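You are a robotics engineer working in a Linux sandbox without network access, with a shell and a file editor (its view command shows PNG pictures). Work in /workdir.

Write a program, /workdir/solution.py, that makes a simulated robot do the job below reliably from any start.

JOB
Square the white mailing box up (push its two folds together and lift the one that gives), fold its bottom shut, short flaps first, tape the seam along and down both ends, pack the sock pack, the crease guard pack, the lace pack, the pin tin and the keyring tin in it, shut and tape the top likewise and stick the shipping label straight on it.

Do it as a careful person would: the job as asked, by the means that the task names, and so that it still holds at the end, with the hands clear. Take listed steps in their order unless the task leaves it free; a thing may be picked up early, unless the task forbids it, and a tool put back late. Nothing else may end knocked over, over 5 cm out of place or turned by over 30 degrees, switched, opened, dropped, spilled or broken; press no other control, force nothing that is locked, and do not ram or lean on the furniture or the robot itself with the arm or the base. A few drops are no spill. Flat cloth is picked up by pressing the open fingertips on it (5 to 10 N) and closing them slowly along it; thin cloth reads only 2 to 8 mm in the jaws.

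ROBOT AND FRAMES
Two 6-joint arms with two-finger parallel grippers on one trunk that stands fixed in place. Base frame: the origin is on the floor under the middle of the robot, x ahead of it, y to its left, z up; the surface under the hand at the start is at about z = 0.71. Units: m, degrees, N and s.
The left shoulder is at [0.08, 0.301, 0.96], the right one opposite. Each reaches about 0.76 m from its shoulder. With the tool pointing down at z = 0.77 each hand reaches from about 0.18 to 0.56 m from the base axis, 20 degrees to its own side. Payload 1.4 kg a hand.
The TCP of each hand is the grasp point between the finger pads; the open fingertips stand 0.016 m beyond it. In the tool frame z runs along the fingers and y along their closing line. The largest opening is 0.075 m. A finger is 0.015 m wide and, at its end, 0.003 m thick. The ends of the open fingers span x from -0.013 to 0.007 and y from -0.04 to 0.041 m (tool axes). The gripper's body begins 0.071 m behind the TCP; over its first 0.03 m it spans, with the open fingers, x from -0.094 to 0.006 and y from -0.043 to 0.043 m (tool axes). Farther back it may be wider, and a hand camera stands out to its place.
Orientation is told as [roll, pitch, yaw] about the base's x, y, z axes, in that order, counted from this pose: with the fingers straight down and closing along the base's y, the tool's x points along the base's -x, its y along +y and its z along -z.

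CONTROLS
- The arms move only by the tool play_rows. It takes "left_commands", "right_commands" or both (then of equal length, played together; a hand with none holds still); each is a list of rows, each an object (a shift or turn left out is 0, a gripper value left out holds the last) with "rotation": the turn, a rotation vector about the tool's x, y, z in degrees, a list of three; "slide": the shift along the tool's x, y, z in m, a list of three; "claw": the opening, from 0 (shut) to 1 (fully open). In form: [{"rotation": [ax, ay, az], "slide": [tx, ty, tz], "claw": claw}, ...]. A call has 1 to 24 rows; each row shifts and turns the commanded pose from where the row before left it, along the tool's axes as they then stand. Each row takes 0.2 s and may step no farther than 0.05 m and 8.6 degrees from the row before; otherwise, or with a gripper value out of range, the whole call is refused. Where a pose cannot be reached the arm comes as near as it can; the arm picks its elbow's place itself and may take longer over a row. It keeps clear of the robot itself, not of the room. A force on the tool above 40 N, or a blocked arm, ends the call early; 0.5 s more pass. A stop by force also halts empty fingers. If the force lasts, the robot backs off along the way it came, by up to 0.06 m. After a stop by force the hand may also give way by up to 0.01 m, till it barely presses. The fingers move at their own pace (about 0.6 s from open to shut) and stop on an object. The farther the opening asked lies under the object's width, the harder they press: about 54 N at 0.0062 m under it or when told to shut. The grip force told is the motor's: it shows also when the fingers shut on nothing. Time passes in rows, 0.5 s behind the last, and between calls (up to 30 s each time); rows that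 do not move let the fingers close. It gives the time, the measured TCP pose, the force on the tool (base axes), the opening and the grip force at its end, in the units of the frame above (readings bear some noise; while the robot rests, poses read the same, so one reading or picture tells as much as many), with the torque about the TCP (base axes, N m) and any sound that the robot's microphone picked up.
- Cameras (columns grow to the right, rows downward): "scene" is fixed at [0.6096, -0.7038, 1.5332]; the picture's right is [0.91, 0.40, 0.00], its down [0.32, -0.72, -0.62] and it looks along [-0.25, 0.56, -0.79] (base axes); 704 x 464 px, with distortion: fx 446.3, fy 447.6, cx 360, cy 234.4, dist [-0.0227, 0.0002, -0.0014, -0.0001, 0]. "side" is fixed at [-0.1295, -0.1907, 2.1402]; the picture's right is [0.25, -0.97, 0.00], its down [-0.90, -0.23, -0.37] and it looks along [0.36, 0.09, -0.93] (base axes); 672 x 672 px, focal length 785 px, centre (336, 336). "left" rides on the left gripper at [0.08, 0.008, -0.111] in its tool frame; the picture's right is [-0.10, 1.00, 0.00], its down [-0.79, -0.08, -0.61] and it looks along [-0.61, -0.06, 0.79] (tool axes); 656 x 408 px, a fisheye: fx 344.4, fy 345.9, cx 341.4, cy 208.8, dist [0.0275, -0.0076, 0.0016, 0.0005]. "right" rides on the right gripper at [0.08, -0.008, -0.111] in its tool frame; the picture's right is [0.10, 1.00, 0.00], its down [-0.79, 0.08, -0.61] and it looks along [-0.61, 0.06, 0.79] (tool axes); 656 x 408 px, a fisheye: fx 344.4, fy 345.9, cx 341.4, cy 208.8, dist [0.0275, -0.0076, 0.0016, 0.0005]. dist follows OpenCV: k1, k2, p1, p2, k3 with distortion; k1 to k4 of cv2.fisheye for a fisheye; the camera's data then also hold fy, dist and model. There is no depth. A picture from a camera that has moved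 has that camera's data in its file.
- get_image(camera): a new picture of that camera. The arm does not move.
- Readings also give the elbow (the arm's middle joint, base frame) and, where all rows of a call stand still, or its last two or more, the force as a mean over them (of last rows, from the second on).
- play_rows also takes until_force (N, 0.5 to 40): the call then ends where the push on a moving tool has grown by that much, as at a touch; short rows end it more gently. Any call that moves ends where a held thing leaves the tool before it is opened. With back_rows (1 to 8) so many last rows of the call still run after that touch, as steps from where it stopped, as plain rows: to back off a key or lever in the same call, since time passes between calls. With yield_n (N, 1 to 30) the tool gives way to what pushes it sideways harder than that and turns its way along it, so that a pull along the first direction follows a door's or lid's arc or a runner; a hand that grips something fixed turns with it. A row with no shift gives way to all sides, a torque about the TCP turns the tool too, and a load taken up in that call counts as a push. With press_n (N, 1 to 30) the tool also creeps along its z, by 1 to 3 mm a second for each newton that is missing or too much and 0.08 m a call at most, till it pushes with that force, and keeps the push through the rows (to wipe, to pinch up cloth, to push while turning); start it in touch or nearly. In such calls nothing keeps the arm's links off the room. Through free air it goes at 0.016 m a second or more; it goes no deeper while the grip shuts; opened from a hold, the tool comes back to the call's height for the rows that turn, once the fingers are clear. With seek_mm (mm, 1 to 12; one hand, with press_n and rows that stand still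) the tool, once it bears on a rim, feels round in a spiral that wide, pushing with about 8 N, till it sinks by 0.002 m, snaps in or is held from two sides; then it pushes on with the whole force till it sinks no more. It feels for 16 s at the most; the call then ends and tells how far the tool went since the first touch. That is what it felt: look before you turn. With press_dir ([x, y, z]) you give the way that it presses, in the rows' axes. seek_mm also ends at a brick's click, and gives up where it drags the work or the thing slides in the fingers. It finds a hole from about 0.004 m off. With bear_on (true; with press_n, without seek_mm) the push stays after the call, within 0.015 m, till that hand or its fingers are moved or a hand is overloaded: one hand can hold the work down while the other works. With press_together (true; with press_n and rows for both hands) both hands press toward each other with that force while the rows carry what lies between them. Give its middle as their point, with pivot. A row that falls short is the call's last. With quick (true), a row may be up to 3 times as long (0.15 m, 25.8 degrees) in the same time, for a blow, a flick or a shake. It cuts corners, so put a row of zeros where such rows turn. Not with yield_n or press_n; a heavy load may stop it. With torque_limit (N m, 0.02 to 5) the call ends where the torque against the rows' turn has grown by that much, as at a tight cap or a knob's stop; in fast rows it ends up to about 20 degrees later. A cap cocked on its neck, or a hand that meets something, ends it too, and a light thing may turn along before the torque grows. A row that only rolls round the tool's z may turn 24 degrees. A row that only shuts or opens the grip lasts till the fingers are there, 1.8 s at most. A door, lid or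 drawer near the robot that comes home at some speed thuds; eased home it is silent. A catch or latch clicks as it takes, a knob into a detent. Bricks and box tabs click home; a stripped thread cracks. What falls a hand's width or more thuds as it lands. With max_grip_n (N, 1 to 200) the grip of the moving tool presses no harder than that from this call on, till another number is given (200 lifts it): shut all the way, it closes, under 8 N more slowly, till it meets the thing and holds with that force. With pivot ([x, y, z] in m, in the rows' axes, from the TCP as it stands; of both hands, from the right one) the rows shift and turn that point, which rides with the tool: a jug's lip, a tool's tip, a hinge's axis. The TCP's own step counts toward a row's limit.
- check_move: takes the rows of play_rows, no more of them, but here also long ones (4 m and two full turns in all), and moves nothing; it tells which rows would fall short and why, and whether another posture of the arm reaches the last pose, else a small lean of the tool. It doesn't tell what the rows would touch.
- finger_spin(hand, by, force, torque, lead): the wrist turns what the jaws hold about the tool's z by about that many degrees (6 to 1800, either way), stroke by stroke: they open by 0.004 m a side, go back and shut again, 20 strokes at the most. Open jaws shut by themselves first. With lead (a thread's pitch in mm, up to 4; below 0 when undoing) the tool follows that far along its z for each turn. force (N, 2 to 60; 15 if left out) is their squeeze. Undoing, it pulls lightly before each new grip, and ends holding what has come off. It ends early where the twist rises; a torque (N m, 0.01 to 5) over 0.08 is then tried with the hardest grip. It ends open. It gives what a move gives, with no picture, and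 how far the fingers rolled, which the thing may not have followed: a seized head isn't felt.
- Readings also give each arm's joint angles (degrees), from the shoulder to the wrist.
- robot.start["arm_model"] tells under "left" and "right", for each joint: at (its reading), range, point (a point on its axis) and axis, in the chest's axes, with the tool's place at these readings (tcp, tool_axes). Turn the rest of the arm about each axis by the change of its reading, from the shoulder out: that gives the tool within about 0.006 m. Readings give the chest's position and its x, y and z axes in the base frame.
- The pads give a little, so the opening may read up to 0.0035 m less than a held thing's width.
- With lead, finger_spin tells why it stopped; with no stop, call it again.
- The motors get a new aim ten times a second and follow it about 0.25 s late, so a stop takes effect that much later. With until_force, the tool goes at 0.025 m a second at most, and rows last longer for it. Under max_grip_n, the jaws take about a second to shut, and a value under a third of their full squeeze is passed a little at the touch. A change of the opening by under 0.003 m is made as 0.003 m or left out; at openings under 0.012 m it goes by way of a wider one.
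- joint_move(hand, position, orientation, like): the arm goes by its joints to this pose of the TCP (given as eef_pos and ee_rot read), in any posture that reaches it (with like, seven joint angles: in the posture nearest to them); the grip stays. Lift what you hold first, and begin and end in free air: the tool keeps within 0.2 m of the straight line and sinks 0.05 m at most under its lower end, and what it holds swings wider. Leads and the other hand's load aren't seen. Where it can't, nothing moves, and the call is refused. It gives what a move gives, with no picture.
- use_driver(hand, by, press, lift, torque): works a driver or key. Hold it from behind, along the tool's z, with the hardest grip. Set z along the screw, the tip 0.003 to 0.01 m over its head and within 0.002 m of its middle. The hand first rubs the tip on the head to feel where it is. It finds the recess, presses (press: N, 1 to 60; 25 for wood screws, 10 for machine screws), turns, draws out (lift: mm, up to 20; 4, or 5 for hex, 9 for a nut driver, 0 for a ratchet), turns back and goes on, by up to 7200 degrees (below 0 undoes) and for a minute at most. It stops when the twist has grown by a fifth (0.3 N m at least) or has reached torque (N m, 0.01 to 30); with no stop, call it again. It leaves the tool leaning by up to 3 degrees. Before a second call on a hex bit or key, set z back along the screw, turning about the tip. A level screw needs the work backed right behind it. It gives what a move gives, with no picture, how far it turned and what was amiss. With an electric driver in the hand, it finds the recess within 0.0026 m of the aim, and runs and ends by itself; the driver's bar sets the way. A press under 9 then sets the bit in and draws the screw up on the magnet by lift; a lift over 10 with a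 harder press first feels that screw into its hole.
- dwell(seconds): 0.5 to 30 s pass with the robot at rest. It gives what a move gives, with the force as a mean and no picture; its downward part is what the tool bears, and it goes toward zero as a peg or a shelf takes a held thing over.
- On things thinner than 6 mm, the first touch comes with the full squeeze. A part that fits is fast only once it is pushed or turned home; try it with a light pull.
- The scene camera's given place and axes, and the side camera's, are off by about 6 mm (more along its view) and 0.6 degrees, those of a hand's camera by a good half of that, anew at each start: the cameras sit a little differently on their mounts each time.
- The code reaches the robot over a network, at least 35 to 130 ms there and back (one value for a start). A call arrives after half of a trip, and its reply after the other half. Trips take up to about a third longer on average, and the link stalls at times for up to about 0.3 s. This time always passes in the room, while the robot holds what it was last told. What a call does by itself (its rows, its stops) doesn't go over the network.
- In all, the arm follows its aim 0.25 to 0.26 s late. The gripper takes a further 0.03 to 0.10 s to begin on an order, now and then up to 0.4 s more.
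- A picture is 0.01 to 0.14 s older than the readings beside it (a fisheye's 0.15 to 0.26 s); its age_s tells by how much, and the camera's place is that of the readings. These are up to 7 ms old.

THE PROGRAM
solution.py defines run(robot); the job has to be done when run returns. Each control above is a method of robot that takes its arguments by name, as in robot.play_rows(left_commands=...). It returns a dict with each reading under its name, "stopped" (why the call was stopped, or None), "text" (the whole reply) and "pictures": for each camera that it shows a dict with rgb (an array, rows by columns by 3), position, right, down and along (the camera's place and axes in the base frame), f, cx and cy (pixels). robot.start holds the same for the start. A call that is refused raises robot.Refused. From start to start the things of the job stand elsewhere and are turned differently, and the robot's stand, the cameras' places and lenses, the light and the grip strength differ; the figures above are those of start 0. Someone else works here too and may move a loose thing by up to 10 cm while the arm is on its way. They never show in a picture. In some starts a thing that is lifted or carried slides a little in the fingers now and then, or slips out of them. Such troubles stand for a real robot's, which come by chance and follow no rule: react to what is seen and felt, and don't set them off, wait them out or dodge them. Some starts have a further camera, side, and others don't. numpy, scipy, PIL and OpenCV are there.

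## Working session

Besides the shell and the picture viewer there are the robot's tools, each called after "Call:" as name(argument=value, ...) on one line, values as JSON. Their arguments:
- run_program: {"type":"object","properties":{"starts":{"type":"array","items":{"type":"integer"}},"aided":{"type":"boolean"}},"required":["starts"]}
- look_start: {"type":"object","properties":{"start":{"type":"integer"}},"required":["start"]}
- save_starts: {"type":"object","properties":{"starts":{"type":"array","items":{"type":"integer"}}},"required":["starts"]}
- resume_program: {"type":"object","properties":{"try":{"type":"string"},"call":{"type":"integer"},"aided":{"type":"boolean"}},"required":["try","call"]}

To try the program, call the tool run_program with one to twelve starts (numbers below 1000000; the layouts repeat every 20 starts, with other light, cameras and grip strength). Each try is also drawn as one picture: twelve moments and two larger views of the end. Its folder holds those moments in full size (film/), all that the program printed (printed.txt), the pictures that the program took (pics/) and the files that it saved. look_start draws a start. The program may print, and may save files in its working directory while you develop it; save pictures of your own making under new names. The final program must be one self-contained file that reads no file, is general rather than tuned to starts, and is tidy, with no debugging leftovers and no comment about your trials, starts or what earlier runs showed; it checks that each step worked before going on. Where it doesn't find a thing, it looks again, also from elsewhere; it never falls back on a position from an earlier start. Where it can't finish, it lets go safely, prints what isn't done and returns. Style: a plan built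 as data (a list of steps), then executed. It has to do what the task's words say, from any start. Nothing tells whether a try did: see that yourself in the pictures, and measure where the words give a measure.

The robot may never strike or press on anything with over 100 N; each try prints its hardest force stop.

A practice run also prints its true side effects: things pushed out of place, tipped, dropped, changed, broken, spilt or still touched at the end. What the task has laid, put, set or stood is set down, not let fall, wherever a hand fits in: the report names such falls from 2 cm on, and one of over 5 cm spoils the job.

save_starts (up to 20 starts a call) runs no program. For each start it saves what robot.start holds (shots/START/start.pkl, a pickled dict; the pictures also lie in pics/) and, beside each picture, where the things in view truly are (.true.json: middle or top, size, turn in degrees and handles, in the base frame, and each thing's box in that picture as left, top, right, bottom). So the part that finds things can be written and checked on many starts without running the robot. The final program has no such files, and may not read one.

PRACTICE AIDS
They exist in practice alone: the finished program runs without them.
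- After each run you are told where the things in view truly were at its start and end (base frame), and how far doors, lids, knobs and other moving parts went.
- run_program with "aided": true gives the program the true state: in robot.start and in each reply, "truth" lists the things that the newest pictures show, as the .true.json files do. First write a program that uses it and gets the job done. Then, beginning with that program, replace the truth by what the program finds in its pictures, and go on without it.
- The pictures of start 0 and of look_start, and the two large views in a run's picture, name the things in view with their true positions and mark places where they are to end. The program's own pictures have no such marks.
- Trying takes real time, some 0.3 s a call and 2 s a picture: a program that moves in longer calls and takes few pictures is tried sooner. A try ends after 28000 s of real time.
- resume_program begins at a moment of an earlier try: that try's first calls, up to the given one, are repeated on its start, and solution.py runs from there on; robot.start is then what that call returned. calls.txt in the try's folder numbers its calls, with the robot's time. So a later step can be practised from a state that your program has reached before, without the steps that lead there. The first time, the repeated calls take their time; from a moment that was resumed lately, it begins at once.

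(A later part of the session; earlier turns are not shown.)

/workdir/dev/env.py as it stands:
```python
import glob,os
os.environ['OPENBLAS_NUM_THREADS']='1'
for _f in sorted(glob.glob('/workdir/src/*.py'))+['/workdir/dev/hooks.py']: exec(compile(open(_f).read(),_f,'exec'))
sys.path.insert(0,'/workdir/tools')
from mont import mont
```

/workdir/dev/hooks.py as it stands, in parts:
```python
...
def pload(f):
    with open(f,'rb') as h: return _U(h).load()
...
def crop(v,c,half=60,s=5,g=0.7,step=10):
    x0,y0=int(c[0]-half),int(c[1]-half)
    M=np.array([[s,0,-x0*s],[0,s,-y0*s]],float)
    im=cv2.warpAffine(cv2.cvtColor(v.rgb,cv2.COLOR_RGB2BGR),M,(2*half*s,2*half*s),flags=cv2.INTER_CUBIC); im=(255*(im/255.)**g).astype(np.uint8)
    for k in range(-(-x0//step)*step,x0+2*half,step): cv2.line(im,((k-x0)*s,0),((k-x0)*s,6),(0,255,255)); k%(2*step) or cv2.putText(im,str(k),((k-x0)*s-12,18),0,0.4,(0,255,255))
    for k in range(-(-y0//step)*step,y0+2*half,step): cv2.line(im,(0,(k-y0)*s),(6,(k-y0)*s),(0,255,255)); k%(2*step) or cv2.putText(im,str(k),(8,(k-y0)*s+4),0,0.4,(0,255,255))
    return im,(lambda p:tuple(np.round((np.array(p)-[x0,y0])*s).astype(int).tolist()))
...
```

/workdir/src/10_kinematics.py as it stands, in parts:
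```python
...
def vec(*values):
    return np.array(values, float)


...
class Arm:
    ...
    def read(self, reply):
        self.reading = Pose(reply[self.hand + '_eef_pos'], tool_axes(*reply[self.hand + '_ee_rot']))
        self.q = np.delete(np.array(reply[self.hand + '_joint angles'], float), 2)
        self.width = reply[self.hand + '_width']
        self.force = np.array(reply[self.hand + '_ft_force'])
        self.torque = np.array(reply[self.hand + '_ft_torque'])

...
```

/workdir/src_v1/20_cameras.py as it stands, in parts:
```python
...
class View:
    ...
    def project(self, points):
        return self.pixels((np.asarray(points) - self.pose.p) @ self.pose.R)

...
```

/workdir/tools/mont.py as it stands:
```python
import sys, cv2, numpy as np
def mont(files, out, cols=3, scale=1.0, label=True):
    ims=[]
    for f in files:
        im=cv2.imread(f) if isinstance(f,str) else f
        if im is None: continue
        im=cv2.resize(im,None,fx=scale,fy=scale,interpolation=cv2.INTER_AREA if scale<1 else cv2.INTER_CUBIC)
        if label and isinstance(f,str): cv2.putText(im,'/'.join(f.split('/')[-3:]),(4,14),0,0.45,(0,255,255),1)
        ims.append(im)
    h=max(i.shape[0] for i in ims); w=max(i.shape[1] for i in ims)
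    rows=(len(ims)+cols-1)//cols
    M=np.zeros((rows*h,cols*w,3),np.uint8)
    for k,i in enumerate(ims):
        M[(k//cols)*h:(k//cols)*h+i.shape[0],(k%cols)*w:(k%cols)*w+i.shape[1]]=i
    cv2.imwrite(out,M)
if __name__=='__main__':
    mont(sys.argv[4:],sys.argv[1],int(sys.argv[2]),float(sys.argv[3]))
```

```bash
cd /workdir && cat src/50_moves.py src/55_square.py src/60_box.py src/62_flaps.py
```

```text
# ---------------------------------------------------------------- the workplace and free moves in it

class Bench:
    """The robot with what it knows of its workplace."""

    def __init__(self, body):
        self.body = body
        self.fixtures = []
        self.things = {}
        self.box = None
        self.held = {hand: None for hand in HANDS}

    def obstacles(self, *without):
        blocks = ROBOT_BLOCKS + self.fixtures + [b for name, thing in self.things.items() if name not in without for b in thing.blocks()]
        return blocks if 'box' in without or self.box is None else blocks + self.box.blocks()

    def balls(self, hand, q=None, width=None):
        """The arm with what it holds, where it stands unless joint angles are given."""
        arm = self.body.arms[hand]
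        return arm_balls(arm, arm.goal if q is None else q, arm.width if width is None else width, self.held[hand])

    def route(self, hand, goal, other):
        """A free path of joint angles to `goal`, straight or by way of two detours."""
        start, blocks = self.body.arms[hand].goal, self.obstacles()
        share = np.linspace(0, 1, 31)
        tents = np.array([np.interp(share, (0, 1 / 3, 2 / 3, 1), peak) for peak in ((0, 1, 0, 0), (0, 0, 1, 0))]).T

        def paths(detours):
            return start + share[:, None] * (goal - start) + tents @ detours.reshape(-1, 2, 6)

        def room(q):
            balls = self.balls(hand, q)
            return np.minimum(balls.clear_of(blocks), balls.apart_from(other) - 0.01)

        first, last = room(np.array([start, goal])) - 0.002
        wanted = np.minimum(0.025, np.minimum(first + 0.06 * share, last + 0.06 * (1 - share)))

        def score(detours):
            q = paths(detours)
            lack = np.maximum(wanted - room(q), np.maximum(-1.5 - joint_margin(q), 0) / 100).clip(0).max(axis=1)
            return -lack - np.abs(detours).mean(axis=1) * 1e-4

        detours = np.zeros(12)
        if score(detours[None])[0] < 0:
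            span = np.tile(vec(35, 40, 50, 50, 40, 40), 2)
            detours, best = search(score, -span, span, count=120)
            if best < -0.014:
                raise Failed(f'the {hand} hand finds no free way')
        path = paths(detours)[0]
        effort = np.cumsum(np.r_[0, np.max(np.abs(np.diff(path, axis=0)) / JOINT_PACE, axis=1) + 1e-6])
        at = np.linspace(0, effort[-1], int(np.ceil(effort[-1])) + 1)[1:]
        return np.column_stack([np.interp(at, effort, column) for column in path.T] + [0 * at] * 3)

    def travel(self, targets, **options):
        """Bring the hands to poses in free air, together where they stay apart."""
        body = self.body
        goals = {hand: body.states(hand, [pose])[0, :6] for hand, pose in targets.items()}
        standing = {hand: self.balls(hand) for hand in HANDS}
        order = sorted(goals, key=lambda hand: -self.balls(hand, goals[hand]).apart_from(standing[OTHER[hand]]))
        paths = {}
        for hand in order:
            paths[hand] = self.route(hand, goals[hand], standing[OTHER[hand]])
            standing[hand] = self.balls(hand, goals[hand])
        turns = [{hand: path} for hand, path in paths.items()]
        if len(paths) == 2:
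            left, right = (self.balls(hand, stretched([body.arms[hand].state, *paths[hand]], 30)[:, :6]) for hand in HANDS)
            if left.apart_from(right).min() > min(0.04, standing['left'].apart_from(standing['right']) - 0.002):
                turns = [paths]
        for moves in turns:
            if not body.play(moves, **options):
                raise Failed(f'a move through free air was stopped: {body.interrupted}')

    def retire(self, hands=HANDS):
        self.travel({hand: placed(hand, *REST) for hand in hands})

    def posture(self, hand, poses, boxes, axes, freedom, width=0.0, others=None):
        """The tool axes that leave the arm most room in `poses(axes)`, a pose for each of some states of the box.

        They differ from `axes` by no more than the angles of `freedom` about the tool's y, x and z."""
        arm, room = self.body.arms[hand], self.obstacles('box')
        scenes = [box.blocks() for box in boxes]
        others = self.balls(OTHER[hand]) if others is None else others

        def turned(rows):
            return axes @ ry(rows[..., 0]) @ rx(rows[..., 1]) @ rz(rows[..., 2])

        def score(rows):
            q = arm.roughly(poses(turned(rows)[:, None]))
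            balls = self.balls(hand, q, width)
            rest = balls.without_tips()
            own = np.stack([Balls(rest.centres[:, k], rest.radii).clear_of(scene) for k, scene in enumerate(scenes)], axis=1)
            margins = joint_margin(q) / 12, rest.clear_of(room) / 0.02, own / 0.008, balls.apart_from(others) / 0.025
            return np.minimum(np.min(margins, axis=(0, 2)), 1) - np.hypot(rows[:, 0], rows[:, 1]) / 100 - np.abs(rows[:, 2]) / 1000

        best, margin = search(score, -np.array(freedom), freedom, count=100)
        note('posture', hand, best.round(), margin) #DEV
        if margin < -0.8:
            raise Failed(f'the {hand} hand finds no posture for its work')
        return turned(best)


# ---------------------------------------------------------------- squaring the flat box up

def tip_at(point, R):
    return Pose(point - rotated(R, TIP), R)


class Folds:
    """The ground plan of the lying box: the origin is under the fold that stays down, y points away from the other."""

    def __init__(self, box):
        along = unit(box.pose.axis(0) * (1, 1, 0))
        corner = box.wall((0, -1))[0].p + LENGTH / 2 * along
        self.frame = Pose((*corner[:2], TABLE), rz(heading(along) - 90))

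    def slide(self, by):
        self.frame = self.frame @ Pose(by * Y)

    def tool(self, y, z, tilt):
        """Shut fingers whose inner edge is at this place, the hand leaning to the left by `tilt`."""
        R = tool_axes(-tilt)
        edge = -0.003 * R[:, 1] * (1 if y > -0.05 else -1)
        return self.frame @ tip_at(vec(0, y, z) - edge, R)

    def stop(self, tilt):
        """The left fingertips, standing on the table against the fold that stays down."""
        return self.tool(0, 0.006 * sin(tilt), tilt)

    def force(self, y, z):
        return self.frame.R @ vec(0, y, z)

    @staticmethod
    def rising(angle):
        """Where the fold that gives is, when its wall has come up by this angle."""
        return vec(-LENGTH - WIDTH * cos(angle), CARD + WIDTH * sin(angle))


def tip_gap(body):
    return np.linalg.norm(body.pose('left')(TIP) - body.pose('right')(TIP))


def squeeze_folds(body, folds, far, force, tilts, **options):
    way = unit(vec(0, CARD) - far)
    push = {'left': folds.force(-force * way[0], -3), 'right': folds.force(*force * way)}
    body.must(body.move({'left': folds.stop(tilts[0]), 'right': folds.tool(*far, tilts[1])}, push, step=0.008, swing=3, **options))


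def part_folds(bench, folds, height):
    """Push the folds together, lifting the one that gives, until the walls part. Gives their angle.

    The fingertips' edges must bear on the middle of the folds: on the outer corners they would hold the box shut."""
    body, span = bench.body, LENGTH + WIDTH
    folds.slide(0.006)
    beside = partial(folds.tool, -span - 0.014)
    bench.travel({'left': folds.stop(30).shifted(0.05 * Z), 'right': beside(0.05, 0)}, claw=0)
    body.move({'left': folds.stop(30).shifted(0.012 * Z), 'right': beside(0.012, 0)})
    body.settle(HANDS)
    body.move({'left': folds.stop(30), 'right': beside(0, 0)}, dict.fromkeys(HANDS, -3 * Z), step=0.005, rest=1)
    height += np.clip(body.pose('right')(TIP)[2] - TABLE, -0.003, 0.003)
    note('touch', body.pose('left')(TIP)[2] - TABLE - 0.0015, body.pose('right')(TIP)[2] - TABLE) #DEV
    body.move({'right': beside(height, 0)}, step=0.005)
    body.settle(['right'], 0.0007)
    body.move({'right': folds.tool(-span, height, 0)}, step=0.004)
    squeeze_folds(body, folds, vec(-span, height), 5, (30, 0), rest=1)
    lifted = vec(-span * cos(7), height + span * sin(7))
    squeeze_folds(body, folds, lifted, 6, (30, 0))
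    squeeze_folds(body, folds, lifted, 7, (30, -35), rest=1)
    flat = tip_gap(body)
    for force in (11, 14, 17, 20, 23):
        squeeze_folds(body, folds, lifted, force, (30, -35), rest=3)
        note('press', force, flat - tip_gap(body), body.arms['left'].force[1], body.arms['right'].force[1]) #DEV
        if body.arms['left'].force[1] - body.arms['right'].force[1] < 8:
            raise Failed('the fingertips slipped off the folds')
        if flat - tip_gap(body) > 0.0025:
            return 20.0
    raise Failed('the folds did not give')


def raise_walls(body, folds, start):
    """Carry the fold that gives along its arc to well past square."""
    for angle in np.linspace(start, 108, 8)[1:]:
        force = np.interp(angle, (20, 40, 60, 100), (10, 7, 5, 4))
        squeeze_folds(body, folds, folds.rising(angle), force, (np.interp(angle, (40, 100), (30, 52)), np.interp(angle, (20, 90), (-35, -22))))
    body.move({'right': folds.tool(*folds.rising(108), -22)}, {'right': folds.force(2, -10)}, rest=1)
    body.move({'left': folds.tool(0.07, 0.06, 52)})
    body.move({'left': folds.tool(0.17, 0.15, 52)})


def bend_over(body, folds, start, seconds):
    """With the right fingertips on the risen fold, hold the walls far past square, so that the creases take a set."""
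    arm = body.arms['right']
    arc = [folds.tool(*folds.rising(angle), -22) for angle in np.arange(start, 137, 3)]
    body.follow({'right': arc}, {'right': folds.force(1.5, -10)}, rest=1)
    note('bent', (folds.frame.inverse()(arm.pose(TIP))), arm.force) #DEV
    body.call('dwell', seconds=seconds)
    folds.slide(np.clip(folds.frame.inverse()(arm.pose(TIP))[1] - folds.rising(135)[0] + 0.003, -0.03, 0.06))
    body.follow({'right': [folds.tool(*folds.rising(angle) + (0, 0.002), -22) for angle in np.arange(135, 89, -4)]})
    body.move({'right': folds.tool(*folds.rising(90) + (-0.03, 0.03), -22)})


def square_box(bench, height=0.0095):
    folds = Folds(bench.box)
    angle = part_folds(bench, folds, height)
    note('parted', angle, look=1) #DEV
    raise_walls(bench.body, folds, angle)
    note('raised', look=1) #DEV
    bend_over(bench.body, folds, 108, 16)


# ---------------------------------------------------------------- turning the box over

CLAMP_FORCE, CLAMP_WIDTH, CLAMP_LEAN = 8.0, 0.05, 15.0


def resting_height(R):
    """How high the middle of the box is when it rests with these axes: on a wall, on its top flaps or on its bottom."""
    if abs(R[2, 2]) < 0.7:
        return TABLE + WIDTH / 2 + CARD
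    return TABLE + HEIGHT / 2 + (FLAP if R[2, 2] < 0 else CARD)


def clamp_path(bench, hand, poses, share, spot):
    """Tool poses that keep both fingertips on a short wall while the box passes through `poses`.

    The fingertips grip only while they stand nearly square on the card."""
    arm = bench.body.arms[hand]
    end = np.sign(poses[0].axis(0)[1]) * SIDE[hand]
    blocks, own = bench.obstacles('box'), bench.box.at(Pose()).blocks()

    def tools(rows, at=slice(None)):
        spin, first, bulge, last = rows.T[..., None]
        lean = first + (last - first) * share[at] + 4 * bulge * share[at] * (1 - share[at])
        R = poses[at].R @ rx(spin) @ ry(np.clip(lean, -CLAMP_LEAN, CLAMP_LEAN) - 90 * end)
        return touching(poses[at](spot + end * (LENGTH / 2 + CARD) * X), -end * poses[at].axis(0), R, CLAMP_WIDTH)

    def score(rows, at=slice(None, None, 4)):
        q = arm.roughly(tools(rows, at))
        balls = bench.balls(hand, q, CLAMP_WIDTH)
        margins = joint_margin(q) / 8, balls.clear_of(blocks) / 0.015, balls.without_tips().seen_from(poses[at]).clear_of(own) / 0.008
        return np.min(margins, axis=(0, 2)) - np.abs(np.diff(q, axis=1)).max(axis=(1, 2)) / 300

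    span = vec(180, CLAMP_LEAN, 8, CLAMP_LEAN)
    best, margin = search(score, -span, span, count=120)
    note('clamp', hand, best, margin) #DEV
    return tools(best[None])[0]


def roll_box(bench, centre, way=1):
    """Clamp the box between both hands, tip it over by a quarter turn, just above the table, and set it down at `centre`.

    The fingertips press beside the middle, toward the face that comes up, so that the box's weight helps to turn it."""
    body, start = bench.body, bench.box.pose
    along = start.axis(0) * np.sign(start.axis(0)[1])
    axes = turn(90 * way * along) @ start.R
    goal = Pose((*centre[:2], resting_height(axes)), axes)
    share = np.r_[0, np.linspace(0, 1, 43), 1]
    steps = [start.toward(goal, s) for s in share]
    points = bench.box.at(Pose()).points()
    heights = [TABLE - step(points)[:, 2].min() + step.p[2] + 0.006 for step in steps]
    poses = Pose([(*step.p[:2], z) for step, z in zip(steps, [start.p[2], *heights[1:-1], goal.p[2]])], np.array([step.R for step in steps]))
    paths = {hand: clamp_path(bench, hand, poses, share, (start.R[2] + axes[2]) * (0, 0.03, 0.012)) for hand in HANDS}
    inward = {hand: -SIDE[hand] * along for hand in HANDS}
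    bench.travel({hand: paths[hand][0].shifted(-0.02 * inward[hand]) for hand in HANDS}, claw=CLAMP_WIDTH)
    body.settle(HANDS)
    body.move({hand: paths[hand][0] for hand in HANDS}, step=0.008)
    push = {hand: CLAMP_FORCE * inward[hand] + 0.55 * Z for hand in HANDS}
    body.move({hand: paths[hand][0] for hand in HANDS}, push, rest=2)
    body.must(body.follow({hand: paths[hand][1:] for hand in HANDS}, push))
    contacts('rolled') #DEV
    body.move({hand: paths[hand][-1].shifted(-0.002 * Z) for hand in HANDS}, rest=1)
    body.move({hand: paths[hand][-1].shifted(-0.025 * inward[hand]) for hand in HANDS}, step=0.006)
    bench.box.pose = goal


# ---------------------------------------------------------------- folding the flaps

FLAP_FORCE, FLAP_SET, OVER_BEND, HAND_OVER = 3.0, 0.61, 146.0, 50.0
HOLD_WIDTH, HOLD_FORCE = 0.04, 8.0


def leaning(toward, angle, camera):
    """Tool axes of a hand that points down and leans toward a side, with its camera on a given side."""
    return axes_from(-Z * cos(angle) - toward * sin(angle), camera)


def between(first, last, step):
    return np.linspace(first, last, int(np.max(np.abs(np.subtract(last, first))) / step) + 2)


class Sweep(NamedTuple):
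    """A fingertip that follows an upper flap round its crease, `aside` from the flap's middle.

    `finger` is that fingertip's place on the tool's y; `tilt` leans the hand outward while the flap is still open."""
    box: Box
    side: tuple
    aside: np.ndarray
    axes: np.ndarray
    finger: float = 0.0
    tilt: float = 0.0

    def touches(self, angles, gaps=0.0):
        flap = self.box.flap(self.side, 1, np.asarray(angles, float))
        return flap(triple(0, CARD / 2 + gaps, 0.066)) + self.aside, -flap.axis(1)

    def poses(self, angles, gaps=0.0):
        hinge = self.box.wall(self.side)[0].axis(0)
        R = turn(times(self.tilt * (np.minimum(angles, 90) / 90 - 1), hinge)) @ self.axes
        return touching(*self.touches(angles, gaps), R) @ Pose(-self.finger * Y)

    def pushes(self, angles):
        bent = np.clip((angles - self.box.flaps[self.side, 1]) / 40, 0, 1)
        return times(FLAP_FORCE * bent, self.touches(angles)[1])


def sweep_flaps(body, sweeps, angles, holder=None):
    """Take flaps through rows of angles, a column for each hand. A holder takes up the sideways push."""
    paths = {hand: sweep.poses(column) for (hand, sweep), column in zip(sweeps.items(), angles.T)}
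    pushes = {hand: sweep.pushes(column) for (hand, sweep), column in zip(sweeps.items(), angles.T)}
    if holder:
        arm = body.arms[holder]
        arm.contact = arm.target.inverse()(paths[OTHER[holder]][len(angles) // 2](TIP) * (1, 1, 0) + arm.target.p * Z)
        paths[holder], pushes[holder] = [arm.target] * len(angles), -pushes[OTHER[holder]] * (1, 1, 0)
    body.must(body.follow(paths, pushes, rest=2))
    for (hand, sweep), angle in zip(sweeps.items(), angles[-1]):
        note('swept', hand, angle, body.arms[hand].miss * 1000, look=1) #DEV
        if body.arms[hand].miss @ sweep.touches(angle)[1] < -0.012:
            raise Failed('a flap is jammed')


def fold_short_flaps(bench, left_limit):
    """Fold both short flaps in, and hold them there until their creases take a set: the right one then lies flat."""
    body, box = bench.body, bench.box
    limits, sweeps = vec(left_limit, OVER_BEND), {}
    for hand, side, limit in zip(HANDS, SHORT_SIDES, limits):
        outward = SIDE[hand] * box.pose.axis(0)
        sweeps[hand] = Sweep(box, side, 0 * Z, leaning(outward, 30, outward))
    starts = {hand: box.flaps[sweep.side, 1] for hand, sweep in sweeps.items()}
    bench.travel({hand: sweep.poses(starts[hand], 0.02) for hand, sweep in sweeps.items()}, claw=0)
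    body.settle(HANDS, 0.003)
    body.move({hand: sweep.poses(starts[hand]) for hand, sweep in sweeps.items()}, step=0.008)
    sweep_flaps(body, sweeps, np.minimum(between(list(starts.values()), [OVER_BEND] * 2, 7), limits))
    body.call('dwell', seconds=12)
    rests = FLAP_SET * limits
    body.follow({hand: sweep.poses(column, 0.004) for (hand, sweep), column in zip(sweeps.items(), between(limits, rests - 8, 10).T)})
    body.move({hand: sweep.poses(rest - 8, 0.02) for (hand, sweep), rest in zip(sweeps.items(), rests)})
    bench.box = box.folded([LEFT], rests[0]).folded([RIGHT], rests[1])


def pinched(box, angles, axes):
    """The right hand's pose on the right corner of the far flap; `axes` count from the flap's."""
    return box.flap(FAR, 1, angles) @ Pose((LENGTH / 2 - 0.022, 0, FLAP - 0.016), axes)


def fold_far_flap(bench, place):
    """Pinch the far flap, bring the box to a place by it, and turn it over the short flaps, which the left hand holds flat.

    A push on one flap would send the light box away; the pinch holds it. The right hand stays on the flap."""
    body, box, goal = bench.body, bench.box, bench.box.at(place)
    angles = np.linspace(0, HAND_OVER, 4)

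    def poses(R):
        first = pinched(box, angles[:1], R)
        return joined(first @ Pose(-0.04 * Z), first, pinched(goal, angles, R))

    boxes = [box, box] + [goal.folded([FAR], angle) for angle in angles]
    axes = bench.posture('right', poses, boxes, axes_from(vec(-sin(45), 0, -cos(45)), -Z), (25, 0, 0), 0.025)
    grip = pinched(box, 0.0, axes)
    bench.travel({'right': grip @ Pose(-0.045 * Z), 'left': placed('left', *REST)}, claw={'left': 0, 'right': 0.03})
    body.settle(['right'])
    body.move({'right': grip}, step=0.012)
    body.grip(['right'], 0)
    note('pinched', body.arms['right'].width, look=1) #DEV
    body.move({'right': pinched(goal, 0.0, axes)}, {'right': -Z}, step=0.008, swing=2)
    body.settle(['right'])
    note('carried', place.p, heading(place.axis(0)), look=1) #DEV
    bench.box, toward = goal, place.axis(1)
    short = Sweep(goal, LEFT, 0.04 * toward, leaning(toward, 10, toward))
    bench.travel({'left': short.poses(goal.flaps[LEFT, 1], 0.025)})
    sweep_flaps(body, {'left': short}, between([goal.flaps[LEFT, 1] - 8], [97], 7))
    body.must(body.follow({'right': pinched(goal, between(0, HAND_OVER, 4), axes)}, {'right': -2.5 * Z}, rest=2))
    note('turned', body.arms['right'].miss * 1000, look=1) #DEV
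    body.move({'left': short.poses(90, 0.03)})
    bench.box = goal.folded(SHORT_SIDES, 90).folded([FAR], HAND_OVER)


def fold_near_flap(bench, wide=0.064):
    """The left hand takes the near flap between its open fingers and folds it, so that it ends up on both long flaps."""
    body, box = bench.body, bench.box
    along = box.pose.axis(0)
    sweep = Sweep(box, NEAR, 0.065 * along, leaning(along, 14, along), -wide / 2 - 0.0015, 8)
    start = sweep.poses(0, 0.012)
    bench.travel({'left': start @ Pose(-0.035 * Z)}, claw=wide)
    body.move({'left': start}, step=0.012)
    sweep_flaps(body, {'left': sweep}, between([0], [HAND_OVER], 5), holder='right')
    body.move({hand: body.goal(hand) for hand in HANDS}, {'left': -5 * Z}, claw={'left': wide, 'right': 0.012}, rest=3)
    body.arms['right'].contact = TIP
    body.move({'right': body.goal('right') @ Pose(-0.07 * Z)}, step=0.012)
    note('let go', look=1) #DEV
    shut = touching(box.pose((0.075, 0, DECK)), -Z, sweep.axes)
    body.move({'left': shut.shifted(0.022 * Z)}, {'left': -6 * Z}, step=0.006)
    body.move({'left': shut}, {'left': -HOLD_FORCE * Z}, step=0.005, claw=HOLD_WIDTH, rest=2)
    bench.box = box.folded(LONG_SIDES, 90)
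```

```bash
cd /workdir && cat dev/hooks.py && cat dev/x17.py && cat tools/build.py tools/p tools/v && cat dev/t4.py
```

```text
# ================= DEV ONLY
import os,sys,pickle,time,glob,json,traceback
np.set_printoptions(precision=3,suppress=True,linewidth=200)
_G=globals()
class _P(pickle.Pickler):
    def persistent_id(s,o):
        if isinstance(o,type) and _G.get(o.__name__) is o and o.__module__==_P.__module__: return o.__name__
class _U(pickle.Unpickler):
    def persistent_load(s,n): return _G[n]
def pdump(o,f):
    with open(f,'wb') as h: _P(h).dump(o)
def pload(f):
    with open(f,'rb') as h: return _U(h).load()
class Spy:
    def __init__(s,robot):
        s.r=robot; s.start=robot.start; s.Refused=robot.Refused; s.last=robot.start; s.truth={}; s.n=0; s.note(robot.start); s.body=None; s.extra={}
        s.log='/workdir/state/%d_%d.log'%(time.time(),os.getpid())
    def __reduce__(s): return (dict,())
    def note(s,r):
        for t in r.get('truth') or []: s.truth[t['name'].replace('white mailing ','')]=t
    def __getattr__(s,name):
        f=getattr(s.r,name)
        def g(**kw):
            r=f(**kw); s.note(r); s.n+=1
            if 'time' in r:
                s.last=r
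                if s.body is not None: s.dump()
            ex={k:v for k,v in r.items() if not(k.endswith(('_eef_pos','_ee_rot','_ft_force','_ft_torque','_width','_grip_force','_joint angles','_elbow','_mean force')) or k in('stopped','text','time','truth','pictures','chest position','chest axes','taken') or 'allow a turn' in k or k=='stops so far')}
            if ex or r.get('stopped'): print('  !!',s.n,r.get('time'),name,ex,r.get('stopped'))
            return r
        return g
    def dump(s):
        import io
        b=io.BytesIO(); _P(b).dump((s.body,s.extra)); r=s.last
        with open(s.log,'ab') as h: pickle.dump((np.r_[r['left_eef_pos'],r['right_eef_pos']],r['time'],s.n,b.getvalue()),h)
def mark(body,tag): body.robot.dump(); print('== MARK',tag,'call',body.robot.n,'time',body.robot.last['time'],flush=True)
def load_state(spy):
    import io
    best=None; here=np.r_[spy.start['left_eef_pos'],spy.start['right_eef_pos']]
    for f in sorted(glob.glob('/workdir/state/*.log'))[::-1][:60]:
        with open(f,'rb') as h:
            while True:
                try: p,t,n,b=pickle.load(h)
                except Exception: break
                d=np.abs(p-here).max()+abs(t-spy.start['time'])*1e-3
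                if best is None or d<=best[0]-(0 if best[3]==f else 1e-9): best=(d,n,b,f)
        if best and best[0]<3e-4: break
    if best is None or best[0]>0.003: body,extra,n=pload(glob.glob('/workdir/state/*_t64.pkl')[0])[0],{},41; assert abs(spy.start['time']-64)<1,best and best[0]
    else: body,extra=_U(io.BytesIO(best[2])).load(); n=best[1]
    body.robot=spy; spy.n=n; spy.body=body; spy.extra=extra
    for a in body.arms.values(): a.read(spy.start)
    print('== RESUMED',n); return body,extra
def tell(body,tag='',hands=HANDS):
    for h in hands:
        a=body.arms[h]; g=body.goal(h); p=a.pose
        print('  ',tag,h[0],'at',p.p,'err mm',((p.p-g.p)*1000).round(1),'deg',turn_vector(p.R@g.R.T).round(1),'dq',(a.q-a.goal).round(1),'F',a.force,'w',a.width)
def box_truth(body,tag=''):
    T=body.robot.truth; b=T.get('box',{}); g=lambda n:'%.0f'%T['box '+n]['now'] if 'box '+n in T else '?'
    print(' ',tag,'| box',b.get('centre'),b.get('yaw'),b.get('tilt'),'sq',g('right wall'),*[e[0].upper()+':'+','.join(g(f'{w} {e} flap') for w in('left','right','front','back')) for e in('bottom','top')])
def gaze(body,hand,target,dist,az,el,px=(330,110),rolls=range(-180,180,15)):
    """tool pose that puts target at pixel px, camera at dist from target in direction az/el"""
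    arm=body.arms[hand]; d=vec(cos(az)*cos(el),sin(az)*cos(el),sin(el)); c=np.array(target)+dist*d
    b=(np.array(px)-[341,209])/345.; r=np.linalg.norm(b); ray=arm.mount.R@np.r_[b*np.sin(r)/r,np.cos(r)]
    A=axes_from(ray,X); best=None
    for ro in rolls:
        R=turn(-d*ro)@axes_from(-d,-Z if el<80 else -X)@A.T
        P=Pose(c-R@arm.mount.p,R); m=joint_margin(arm.roughly(P))
        low=min(P((0,y,0.016))[2] for y in(-.04,.04)); low=min(low,*(P((-0.094,y,-0.071))[2] for y in(-.04,.04)))
        if low<0.80: m-=100
        if best is None or m>best[0]: best=(m,P,ro)
    return best
def crop(v,c,half=60,s=5,g=0.7,step=10):
    x0,y0=int(c[0]-half),int(c[1]-half)
    M=np.array([[s,0,-x0*s],[0,s,-y0*s]],float)
    im=cv2.warpAffine(cv2.cvtColor(v.rgb,cv2.COLOR_RGB2BGR),M,(2*half*s,2*half*s),flags=cv2.INTER_CUBIC); im=(255*(im/255.)**g).astype(np.uint8)
    for k in range(-(-x0//step)*step,x0+2*half,step): cv2.line(im,((k-x0)*s,0),((k-x0)*s,6),(0,255,255)); k%(2*step) or cv2.putText(im,str(k),((k-x0)*s-12,18),0,0.4,(0,255,255))
    for k in range(-(-y0//step)*step,y0+2*half,step): cv2.line(im,(0,(k-y0)*s),(6,(k-y0)*s),(0,255,255)); k%(2*step) or cv2.putText(im,str(k),(8,(k-y0)*s+4),0,0.4,(0,255,255))
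    return im,(lambda p:tuple(np.round((np.array(p)-[x0,y0])*s).astype(int).tolist()))
def tri(obs):
    A=np.zeros((3,3));b=np.zeros(3)
    for v,px in obs:
        r=v.pose.R@v.bearings(np.array(px,float)); P=np.eye(3)-np.outer(r,r); A+=P; b+=P@v.pose.p
    p=np.linalg.solve(A,b); return p,[np.linalg.norm(v.project(p)-px).round(1) for v,px in obs]
class Film(list):
    def __init__(s,body): s.body=body
    def __call__(s,n,tag=''):
        b=s.body; v=b.look(n); v.tag=tag; v.hands={h:b.pose(h) for h in HANDS}; v.truth=dict(b.robot.truth); s.append(v); pdump(list(s),'views.pkl'); return v
def est_force(body,h):
    a=body.arms[h]; tool,pts,ax=chain(h,a.q); J=cross(ax,tool(TIP)-pts); tau=(inverse(h,a.aim)-a.q)*STIFFNESS; w=1/(DEAD_BAND*STIFFNESS)
    return np.linalg.lstsq(J*w[:,None],tau*w,rcond=None)[0]
def tips(body): return ' '.join('%s %s F%s'%(h[0],body.pose(h)(TIP),est_force(body,h).round(1)) for h in HANDS)
def room0():
    card=Block(Pose((0.50,0.03,0.71),ry(32))@Pose((0.05,0,0.15)),(0.1,0.42,0.3))
    return [block_between((0.16,-1,0.6),(1,1,0.71)),card,block_between((0.2,0.2,0.7),(0.5,0.45,0.716)),block_between((0.23,0.225,0.7),(0.48,0.43,0.755)),
        block_between((0.2,-0.585,0.7),(0.55,-0.295,0.716)),block_between((0.345,-0.41,0.7),(0.455,-0.30,0.772)),block_between((0.21,-0.395,0.7),(0.52,-0.37,0.765)),block_between((0.33,-0.565,0.7),(0.45,-0.46,0.792))]+ROBOT_BLOCKS
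SIDES={'left':(1,0),'right':(-1,0),'front':(0,-1),'back':(0,1)}
def truth_box(T,guess=None,say=True):
    T={k:t for k,t in T.items()}; obs=[]; box=Box(Pose())
    for n in ('box right wall','box left wall'):
        if n in T: box.corner=180-T[n]['now']
    if 'box back wall' in T: box.corner=T['box back wall']['now']
    if guess is not None: box.flaps=dict(guess.flaps)
    for n,sd in SIDES.items():
        k='box' if n=='front' else f'box {n} wall'
        if k in T: obs.append((box.wall(sd)[0](CARD/2*Y),T[k]['centre']))
        for e,en in ((-1,'bottom'),(1,'top')):
            k=f'box {n} {en} flap'
            if k in T: box.flaps[sd,e]=T[k]['now']; obs.append((box.flap(sd,e)((0,0,FLAP/2)),T[k]['centre']))
    a,b=(np.array(v) for v in zip(*obs)); r,rs=Rotation.align_vectors(b-b.mean(0),a-a.mean(0)); R=r.as_matrix()
    box.pose=Pose(b.mean(0)-R@a.mean(0),R)
    if say: print('   box',box.pose.p,'u',R[:,0].round(2),'w',R[:,2].round(2),'yaw %.1f corner %.1f'%(heading(R[:,0]),box.corner),'fit mm %.1f/%d'%(np.abs(box.pose(a)-b).max()*1000,len(a)),*[e+':'+','.join('%.0f'%box.flaps[sd,k] for sd in SIDES.values()) for e,k in(('B',-1),('T',1))])
    return box
def see(bench,snap,tag='',cams=('scene','side')):
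    spy=bench.body.robot; spy.truth={}
    for c in cams:
        if c in spy.start['pictures'] or c in bench.body.fixed or c in HANDS: snap(c,tag)
    print(' ',tag,end=''); bench.box=truth_box(spy.truth,bench.box); return bench.box
def get_bench(spy):
    body,extra=load_state(spy)
    if 'bench' not in extra:
        b=extra['bench']=Bench(body); b.fixtures=room0()[:-2]
    return extra['bench'],body,extra
def new_bench(spy):
    body=Body(spy); spy.body=body; b=Bench(body); b.fixtures=room0()[:-2]; spy.extra['bench']=b; spy.extra['views']=None
    survey(body); return b,body,spy.extra
DEV={}
def fmt(a):
    if isinstance(a,(float,np.floating)): return '%.4g'%a
    return str(a)
def note(*a,look=0,cams=('scene',)):
    if 'snap' not in DEV: return
    print(' ',*map(fmt,a),end='' if look else '\n')
    if look:
        spy=DEV['spy']; spy.truth={}
        for c in cams: DEV['snap'](c,str(a[0]))
        try: return truth_box(spy.truth)
        except Exception as e: print(' no box',e)
def setup(robot,new=False):
    spy=Spy(robot); box0=truth_box(spy.truth,say=False) if new else None
    bench,body,extra=(new_bench if new else get_bench)(spy)
    if new: bench.box=box0
    DEV.update(spy=spy,snap=Film(body),bench=bench); return spy,bench,body,DEV['snap']
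def true_box(tag='',up=True):
    b=DEV['bench']; b.box=None; see(b,DEV['snap'],tag)
    if up and abs(b.box.pose.R[2,2])>0.7: b.box=b.box.upright()
    return b.box
def contacts(tag):
    if 'snap' not in DEV: return
    spy=DEV['spy']; spy.truth={}; DEV['snap']('scene',tag); b=truth_box(spy.truth,say=False); body=DEV['bench'].body; o=[]
    for h in HANDS:
        w=b.wall((int(np.sign(b.pose.R[1,0]*SIDE[h])),0))[0]; P=body.pose(h); o+=[h[0],(w.inverse()(P(TIP))*1000).round(0),(P.R.T@-w.axis(1))[:2].round(2),body.arms[h].force[1]]
    print(' ',tag,*o,'c',b.pose.p,'u',b.pose.R[:,0].round(2),'rot %.0f cor %.0f'%(angle_of(b.pose.R[0,2],-b.pose.R[2,2]),b.corner))
def offline(run_dir,call):
    import io
    t=float([l for l in open(run_dir+'/calls.txt') if l.split()[0]==str(call)][0].split()[1])
    for f in sorted(glob.glob('/workdir/state/*.log'))[::-1]:
        with open(f,'rb') as h:
            while True:
                try: p,tt,n,b=pickle.load(h)
                except Exception: break
                if abs(n-call)<8 and abs(tt-t)<0.11: return _U(io.BytesIO(b)).load()[1]['bench']

Arm.contact=TIP; Arm.push=np.zeros(3)
class Dry:
    """perfect robot for offline checks"""
    Refused=KeyError
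    def __init__(s,bench): s.b=bench; s.t=0; s.w={h:bench.body.arms[h].width for h in HANDS}; s.n=0; s.log=[]; bench.body.robot=s
    def reply(s):
        r={'stopped':None}; s.n+=1
        for h,a in s.b.body.arms.items():
            P=forward(h,a.goal); e=Rotation.from_matrix(P.R@np.diag([-1.,1,-1])).as_euler('xyz',degrees=True)
            r.update({h+'_eef_pos':P.p,h+'_ee_rot':e,h+'_joint angles':np.insert(a.goal,2,0),h+'_width':s.w[h],h+'_ft_force':-a.push,h+'_ft_torque':0*Z})
        s.log.append({h:(a.goal.copy(),s.w[h]) for h,a in s.b.body.arms.items()}); return r
    def play_rows(s,**kw):
        for h in HANDS:
            for r in kw.get(h+'_commands',[]): s.w[h]=r.get('claw',s.w[h]/0.075)*0.075
        s.t+=0.5+0.2*max(len(kw.get(h+'_commands',[])) for h in HANDS); return s.reply()
    def dwell(s,seconds): s.t+=seconds; return s.reply()
def dry(run_dir,call):
    b=offline(run_dir,call); d=Dry(b)
    def n(*a,look=0,cams=0): print(' ',*map(fmt,a),('| t %.0f margins '%d.t+' '.join('%.0f'%joint_margin(x.goal) for x in b.body.arms.values())+' apart %.3f'%b.balls('left').apart_from(b.balls('right'))) if look else '')
    _G['note']=n; _G['contacts']=lambda *a:0; return b
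def dry(run_dir,call,quiet=False):
    b=offline(run_dir,call); d=Dry(b); W=d.worst={}
    def n(*a,look=0,cams=0):
        if not quiet:
            print(' ',*map(fmt,a),('| t %.0f '%d.t+' '.join('%s %.0f'%kv for kv in W.items())) if look else '')
            if look: W.clear()
    play=_G.setdefault('_play',Body.play)
    def p(s,goals,claw=None,**kw):
        count=max(len(x) for x in goals.values()); B={}
        def low(k,v): W[k]=min(W.get(k,999),float(np.min(v)))
        for h,a in s.arms.items():
            q=stretched([a.state,*goals.get(h,[a.state])],count)[:,:6]; B[h]=b.balls(h,q)
            if h in goals: low('j'+h[0],joint_margin(q)); low('room'+h[0],1000*B[h].without_tips().clear_of(ROBOT_BLOCKS+b.fixtures))
        low('apart',1000*B['left'].apart_from(B['right'])); return play(s,goals,claw,**kw)
    Body.play=p; _G['note']=n; _G['contacts']=lambda *a:0; return b
def run(robot):
    spy,bench,body,snap=setup(robot); true_box('free')
    fold_short_flaps(bench,146); true_box('short'); mark(body,'short')
    fold_far_flap(bench,Pose(bench.box.pose.p,rz(72))); mark(body,'far')
    fold_near_flap(bench); note('near',tips(body),look=1,cams=('scene','side')); mark(body,'near')
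import sys,glob
parts=[open(f).read() for f in sorted(glob.glob('/workdir/src/*.py'))]
for f in sys.argv[1:]: parts.append(open('/workdir/dev/'+f).read())
open('/workdir/solution.py','w').write(''.join(parts)); compile(''.join(parts),'s','exec')
#!/bin/bash
# print latest run's output
d=$(ls -d /workdir/runs/*|tail -1); n=$(basename $d | cut -d_ -f1)
for x in /workdir/runs/${n}_*; do echo "# $x"; cut -c1-${W:-230} $x/printed.txt; done
#!/usr/bin/env python3
# tools/v cols scale idx... : montage of the latest run's saved views (views.pkl)
exec(open('/workdir/dev/env.py').read())
d=os.environ.get('R') or sorted(glob.glob('/workdir/runs/*'))[-1]
V=pload(d+'/views.pkl'); idx=[int(i) for i in sys.argv[3:]] or range(len(V)); ims=[]
for i in idx:
    im=cv2.cvtColor(V[i].rgb,cv2.COLOR_RGB2BGR); g=float(os.environ.get('G',1)); im=(255*(im/255.)**g).astype(np.uint8)
    if V[i].name in('scene','side'): im=cv2.resize(im,None,fx=408/im.shape[0],fy=408/im.shape[0],interpolation=cv2.INTER_AREA)
    cv2.putText(im,'%d %s %s'%(i,V[i].name,getattr(V[i],'tag','')),(4,18),0,0.6,(0,255,255),2); ims.append(im)
mont(ims,'/workdir/view/a.png',int(sys.argv[1]),float(sys.argv[2])); print(len(V))
exec(open('/workdir/dev/env.py').read())
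b=dry('runs/040_start40',95); b.box=b.box.upright()
t=time.time()
fold_short_flaps(b,146); fold_far_flap(b,Pose(b.box.pose.p,rz(72))); note('far',look=1); fold_near_flap(b); note('near',look=1); print(time.time()-t)
```

```bash
cd /workdir && python3 tools/build.py hooks.py x17.py
```

```text
(no output)
```

Call:
resume_program(try="040_start40", call=95, aided=true)

```text
start 40: the program crashed; ended at 245 s after 38 calls; force stops 0; side effects: prize carton back bottom is still touched; prize carton front bottom is still touched; picture: runs/049_start40/film.png
truly, at the start (base frame, m): white mailing box middle [0.335, 0.035, 0.712], turned -90.0 degrees; sock pack middle [0.445, 0.37, 0.735], turned -90.0 degrees; white mailing box inside top [0.29, 0.035, 0.798], turned -90.0 degrees; crease guard pack middle [0.35, 0.375, 0.733], turned -90.0 degrees; lace pack middle [0.26, 0.38, 0.729], turned -90.0 degrees; pin tin middle [0.405, 0.25, 0.729], turned -90.0 degrees; keyring tin middle [0.29, 0.255, 0.727], turned -90.0 degrees; shipping label middle [0.37, -0.512, 0.791], turned -90.0 degrees; white mailing box front bottom flap middle [0.241, 0.035, 0.712], turned to 0.0 degrees (shut 90.0, open 0.0); white mailing box left bottom flap middle [0.245, 0.07, 0.719], turned to 0.0 degrees (shut 90.0, open 0.0); white mailing box left wall middle [0.335, 0.07, 0.719], turned to 2.0 degrees (shut 90.0, open 0.0); white mailing box back bottom flap middle [0.241, -0.135, 0.722], turned to 0.0 degrees (shut 90.0, open 0.0); white mailing box back wall middle [0.335, -0.135, 0.722], turned to 178.0 degrees (shut 90.0, open 0.0); white mailing box right bottom flap middle [0.245, -0.17, 0.715], turned to -0.0 degrees (shut 90.0, open 0.0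); white mailing box right wall middle [0.335, -0.17, 0.715], turned to 2.0 degrees (shut 90.0, open 0.0); white mailing box front top flap middle [0.429, 0.035, 0.712], turned to 0.0 degrees (shut 90.0, open 0.0)
truly, at the end (base frame, m): white mailing box middle [0.266, -0.004, 0.846], turned -109.0 degrees; sock pack middle [0.445, 0.37, 0.735], turned -90.0 degrees; white mailing box inside top [0.348, -0.033, 0.891], turned -109.0 degrees; crease guard pack middle [0.35, 0.375, 0.733], turned -90.0 degrees; lace pack middle [0.26, 0.38, 0.729], turned -90.0 degrees; pin tin middle [0.405, 0.25, 0.729], turned -90.0 degrees; keyring tin middle [0.29, 0.255, 0.727], turned -90.0 degrees; shipping label middle [0.37, -0.512, 0.791], turned -90.0 degrees; white mailing box right bottom flap middle [0.322, -0.105, 0.893], turned to 90.0 degrees (shut 90.0, open 0.0); white mailing box front bottom flap middle [0.274, -0.007, 0.939], turned to 12.1 degrees (shut 90.0, open 0.0); white mailing box left bottom flap middle [0.375, 0.043, 0.894], turned to 88.3 degrees (shut 90.0, open 0.0); white mailing box right wall middle [0.309, -0.146, 0.846], turned to 91.1 degrees (shut 90.0, open 0.0); white mailing box back bottom flap middle [0.399, -0.047, 0.924], turned to 51.0 degrees (shut 90.0, open 0.0); white mailing box left wall middle [0.388, 0.084, 0.846], turned to 91.1 degrees (shut 90.0, open 0.0); white mailing box back wall middle [0.431, -0.058, 0.846], turned to 88.9 degrees (shut 90.0, open 0.0); white mailing box right top flap middle [0.309, -0.146, 0.757], turned to -0.0 degrees (shut 90.0, open 0.0)
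truly, parts that move: white mailing box front bottom flap turns from 90 (shut) to 0 (open) degrees: 0 at the start, 0 to 12.1 on the way, 12.1 at the end; white mailing box left bottom flap turns from 90 (shut) to 0 (open) degrees: 0 at the start, 0 to 142.3 on the way, 88.3 at the end; white mailing box left wall turns from 90 (shut) to 0 (open) degrees: 2 at the start, 2 to 91.1 on the way, 91.1 at the end; white mailing box back bottom flap turns from 90 (shut) to 0 (open) degrees: 0 at the start, -0.1 to 51 on the way, 51 at the end; white mailing box back wall turns from 90 (shut) to 0 (open) degrees: 178 at the start, 88.9 to 178 on the way, 88.9 at the end; white mailing box right bottom flap turns from 90 (shut) to 0 (open) degrees: -0 at the start, -0 to 148.1 on the way, 90 at the end; white mailing box right wall turns from 90 (shut) to 0 (open) degrees: 2 at the start, 2 to 91.1 on the way, 91.1 at the end; white mailing box front top flap turns from 90 (shut) to 0 (open) degrees: 0 at the start, -0.2 to 1.2 on the way, -0.2 at the end
== RESUMED 99
  free   box [ 0.339 -0.03   0.846] u [ 0.04  1.   -0.  ] w [ 0. -0. -1.] yaw 87.8 corner 89.6 fit mm 0.3/4 B:0,-0,0,0 T:0,0,0,0
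  swept left 146 [ 2.023 -3.04   5.501]   box [ 0.34  -0.03   0.846] u [0.04 1.   0.  ] w [-0.  0. -1.] yaw 87.7 corner 89.6 fit mm 0.9/10 B:140,146,0,0 T:0,-0,0,0
  swept right 146 [-3.407  0.093 -0.619]   box [ 0.34  -0.03   0.846] u [0.04 1.   0.  ] w [-0.  0. -1.] yaw 87.7 corner 89.6 fit mm 0.9/10 B:140,146,0,0 T:0,-0,0,0
  short   box [ 0.34  -0.03   0.846] u [ 0.04  1.   -0.  ] w [ 0. -0. -1.] yaw 87.7 corner 89.6 fit mm 0.8/9 B:86,90,0,0 T:0,-0,0,0
== MARK short call 114 time 203.4
  posture right [-17.   0.   0.] 0.3826
  pinched 0.0027   box [ 0.341 -0.03   0.846] u [ 0.04  1.   -0.  ] w [-0. -0. -1.] yaw 87.7 corner 89.6 fit mm 0.8/9 B:86,90,0,-0 T:0,-0,0,1
  carried [ 0.34  -0.03   0.846] 72   box [ 0.344 -0.03   0.847] u [0.31 0.95 0.  ] w [-0.  0. -1.] yaw 72.1 corner 89.0 fit mm 0.7/9 B:86,90,0,1 T:0,-0,0,-0
  swept left 97 [ 3.007 -1.348  4.728]   box [ 0.344 -0.03   0.847] u [0.31 0.95 0.  ] w [-0.  0. -1.] yaw 72.0 corner 89.1 fit mm 0.7/9 B:92,90,0,1 T:0,0,1,0
  turned [ 2.545 -0.148  0.898]   box [ 0.347 -0.031  0.846] u [ 0.31  0.95 -0.  ] w [ 0. -0. -1.] yaw 71.7 corner 89.0 fit mm 0.7/9 B:92,90,0,50 T:0,0,-0,0
== MARK far call 133 time 234.1
  swept left 50 [-26.987   8.397   3.799]   box [ 0.348 -0.031  0.846] u [ 0.33  0.95 -0.  ] w [ 0. -0. -1.] yaw 70.9 corner 88.9 fit mm 0.9/9 B:88,90,12,51 T:0,-0,0,0
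Traceback (most recent call last):
  File "solution.py", line 1450, in run
    fold_near_flap(bench); note('near',tips(body),look=1,cams=('scene','side')); mark(body,'near')
    ~~~~~~~~~~~~~~^^^^^^^
  File "solution.py", line 1239, in fold_near_flap
    sweep_flaps(body, {'left': sweep}, between([0], [HAND_OVER], 5), holder='right')
    ~~~~~~~~~~~^^^^^^^^^^^^^^^^^^^^^^^^^^^^^^^^^^^^^^^^^^^^^^^^^^^^^^^^^^^^^^^^^^^^^
  File "solution.py", line 1172, in sweep_flaps
    raise Failed('a flap is jammed')
<run_path>.Failed: a flap is jammed
```

```bash
cd /workdir && tools/v 3 1 && ls runs/049_start40 runs/049_start40/film && tail -25 runs/049_start40/calls.txt | cut -c1-150
```

```text
11
runs/049_start40:
calls.txt
film
film.png
pics
printed.txt
solution.py
views.pkl

runs/049_start40/film:
00_173s.png
01_175s.png
02_184s.png
03_188s.png
04_200s.png
05_204s.png
06_215s.png
07_215s.png
08_223s.png
09_233s.png
10_245s.png
11_245s.png
109 203.5 s get_image
110 203.7 s get_image
111 209.2 s play_rows
112 210.2 s play_rows
113 211.4 s play_rows
114 212.8 s play_rows
115 214.7 s play_rows
116 214.8 s get_image
117 217.0 s play_rows
118 218.1 s play_rows
119 219.3 s play_rows
120 220.5 s play_rows
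121 221.8 s play_rows
122 223.0 s play_rows
123 223.1 s get_image
124 226.9 s play_rows
125 228.8 s play_rows
126 228.9 s get_image
127 232.9 s play_rows
128 233.1 s get_image
129 234.1 s play_rows
130 240.1 s play_rows
131 241.3 s play_rows
132 244.8 s play_rows
133 244.9 s get_image
```

View /workdir/runs/049_start40/film.png

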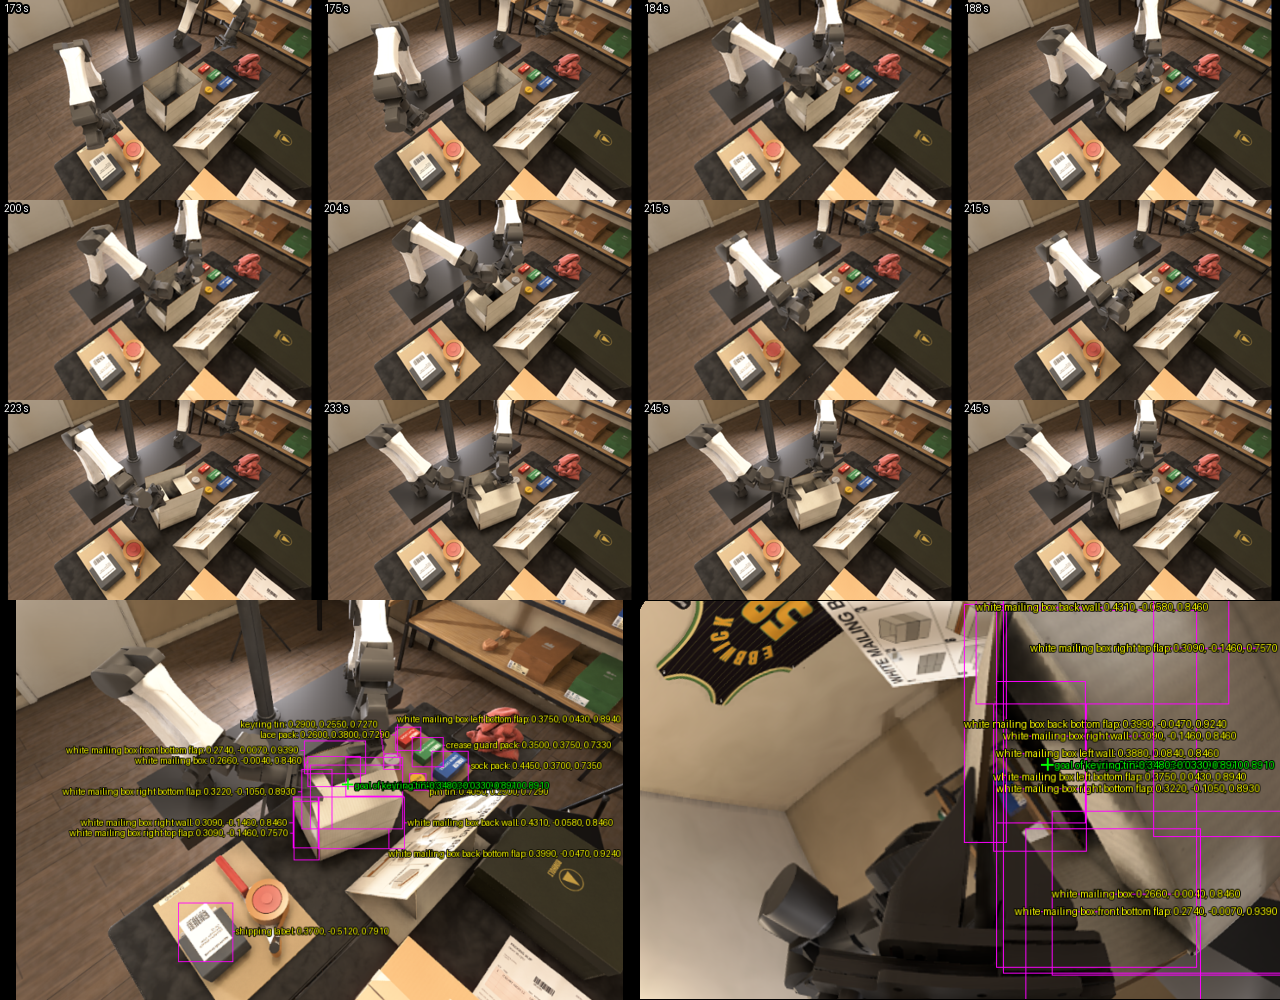

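```bash
cd /workdir && cat > dev/c1.py <<'EOF'
exec(open('/workdir/dev/env.py').read())
V=pload('runs/049_start40/views.pkl')
ims=[]
for i in (9,10):
    v=V[i]; c=v.project(vec(0.34,-0.03,0.92)); im,_=crop(v,c,half=90,s=4,g=0.7); ims.append(im)
mont(ims,'view/a.png',2,0.9)
EOF
python3 dev/c1.py
```

```text
(no output)
```

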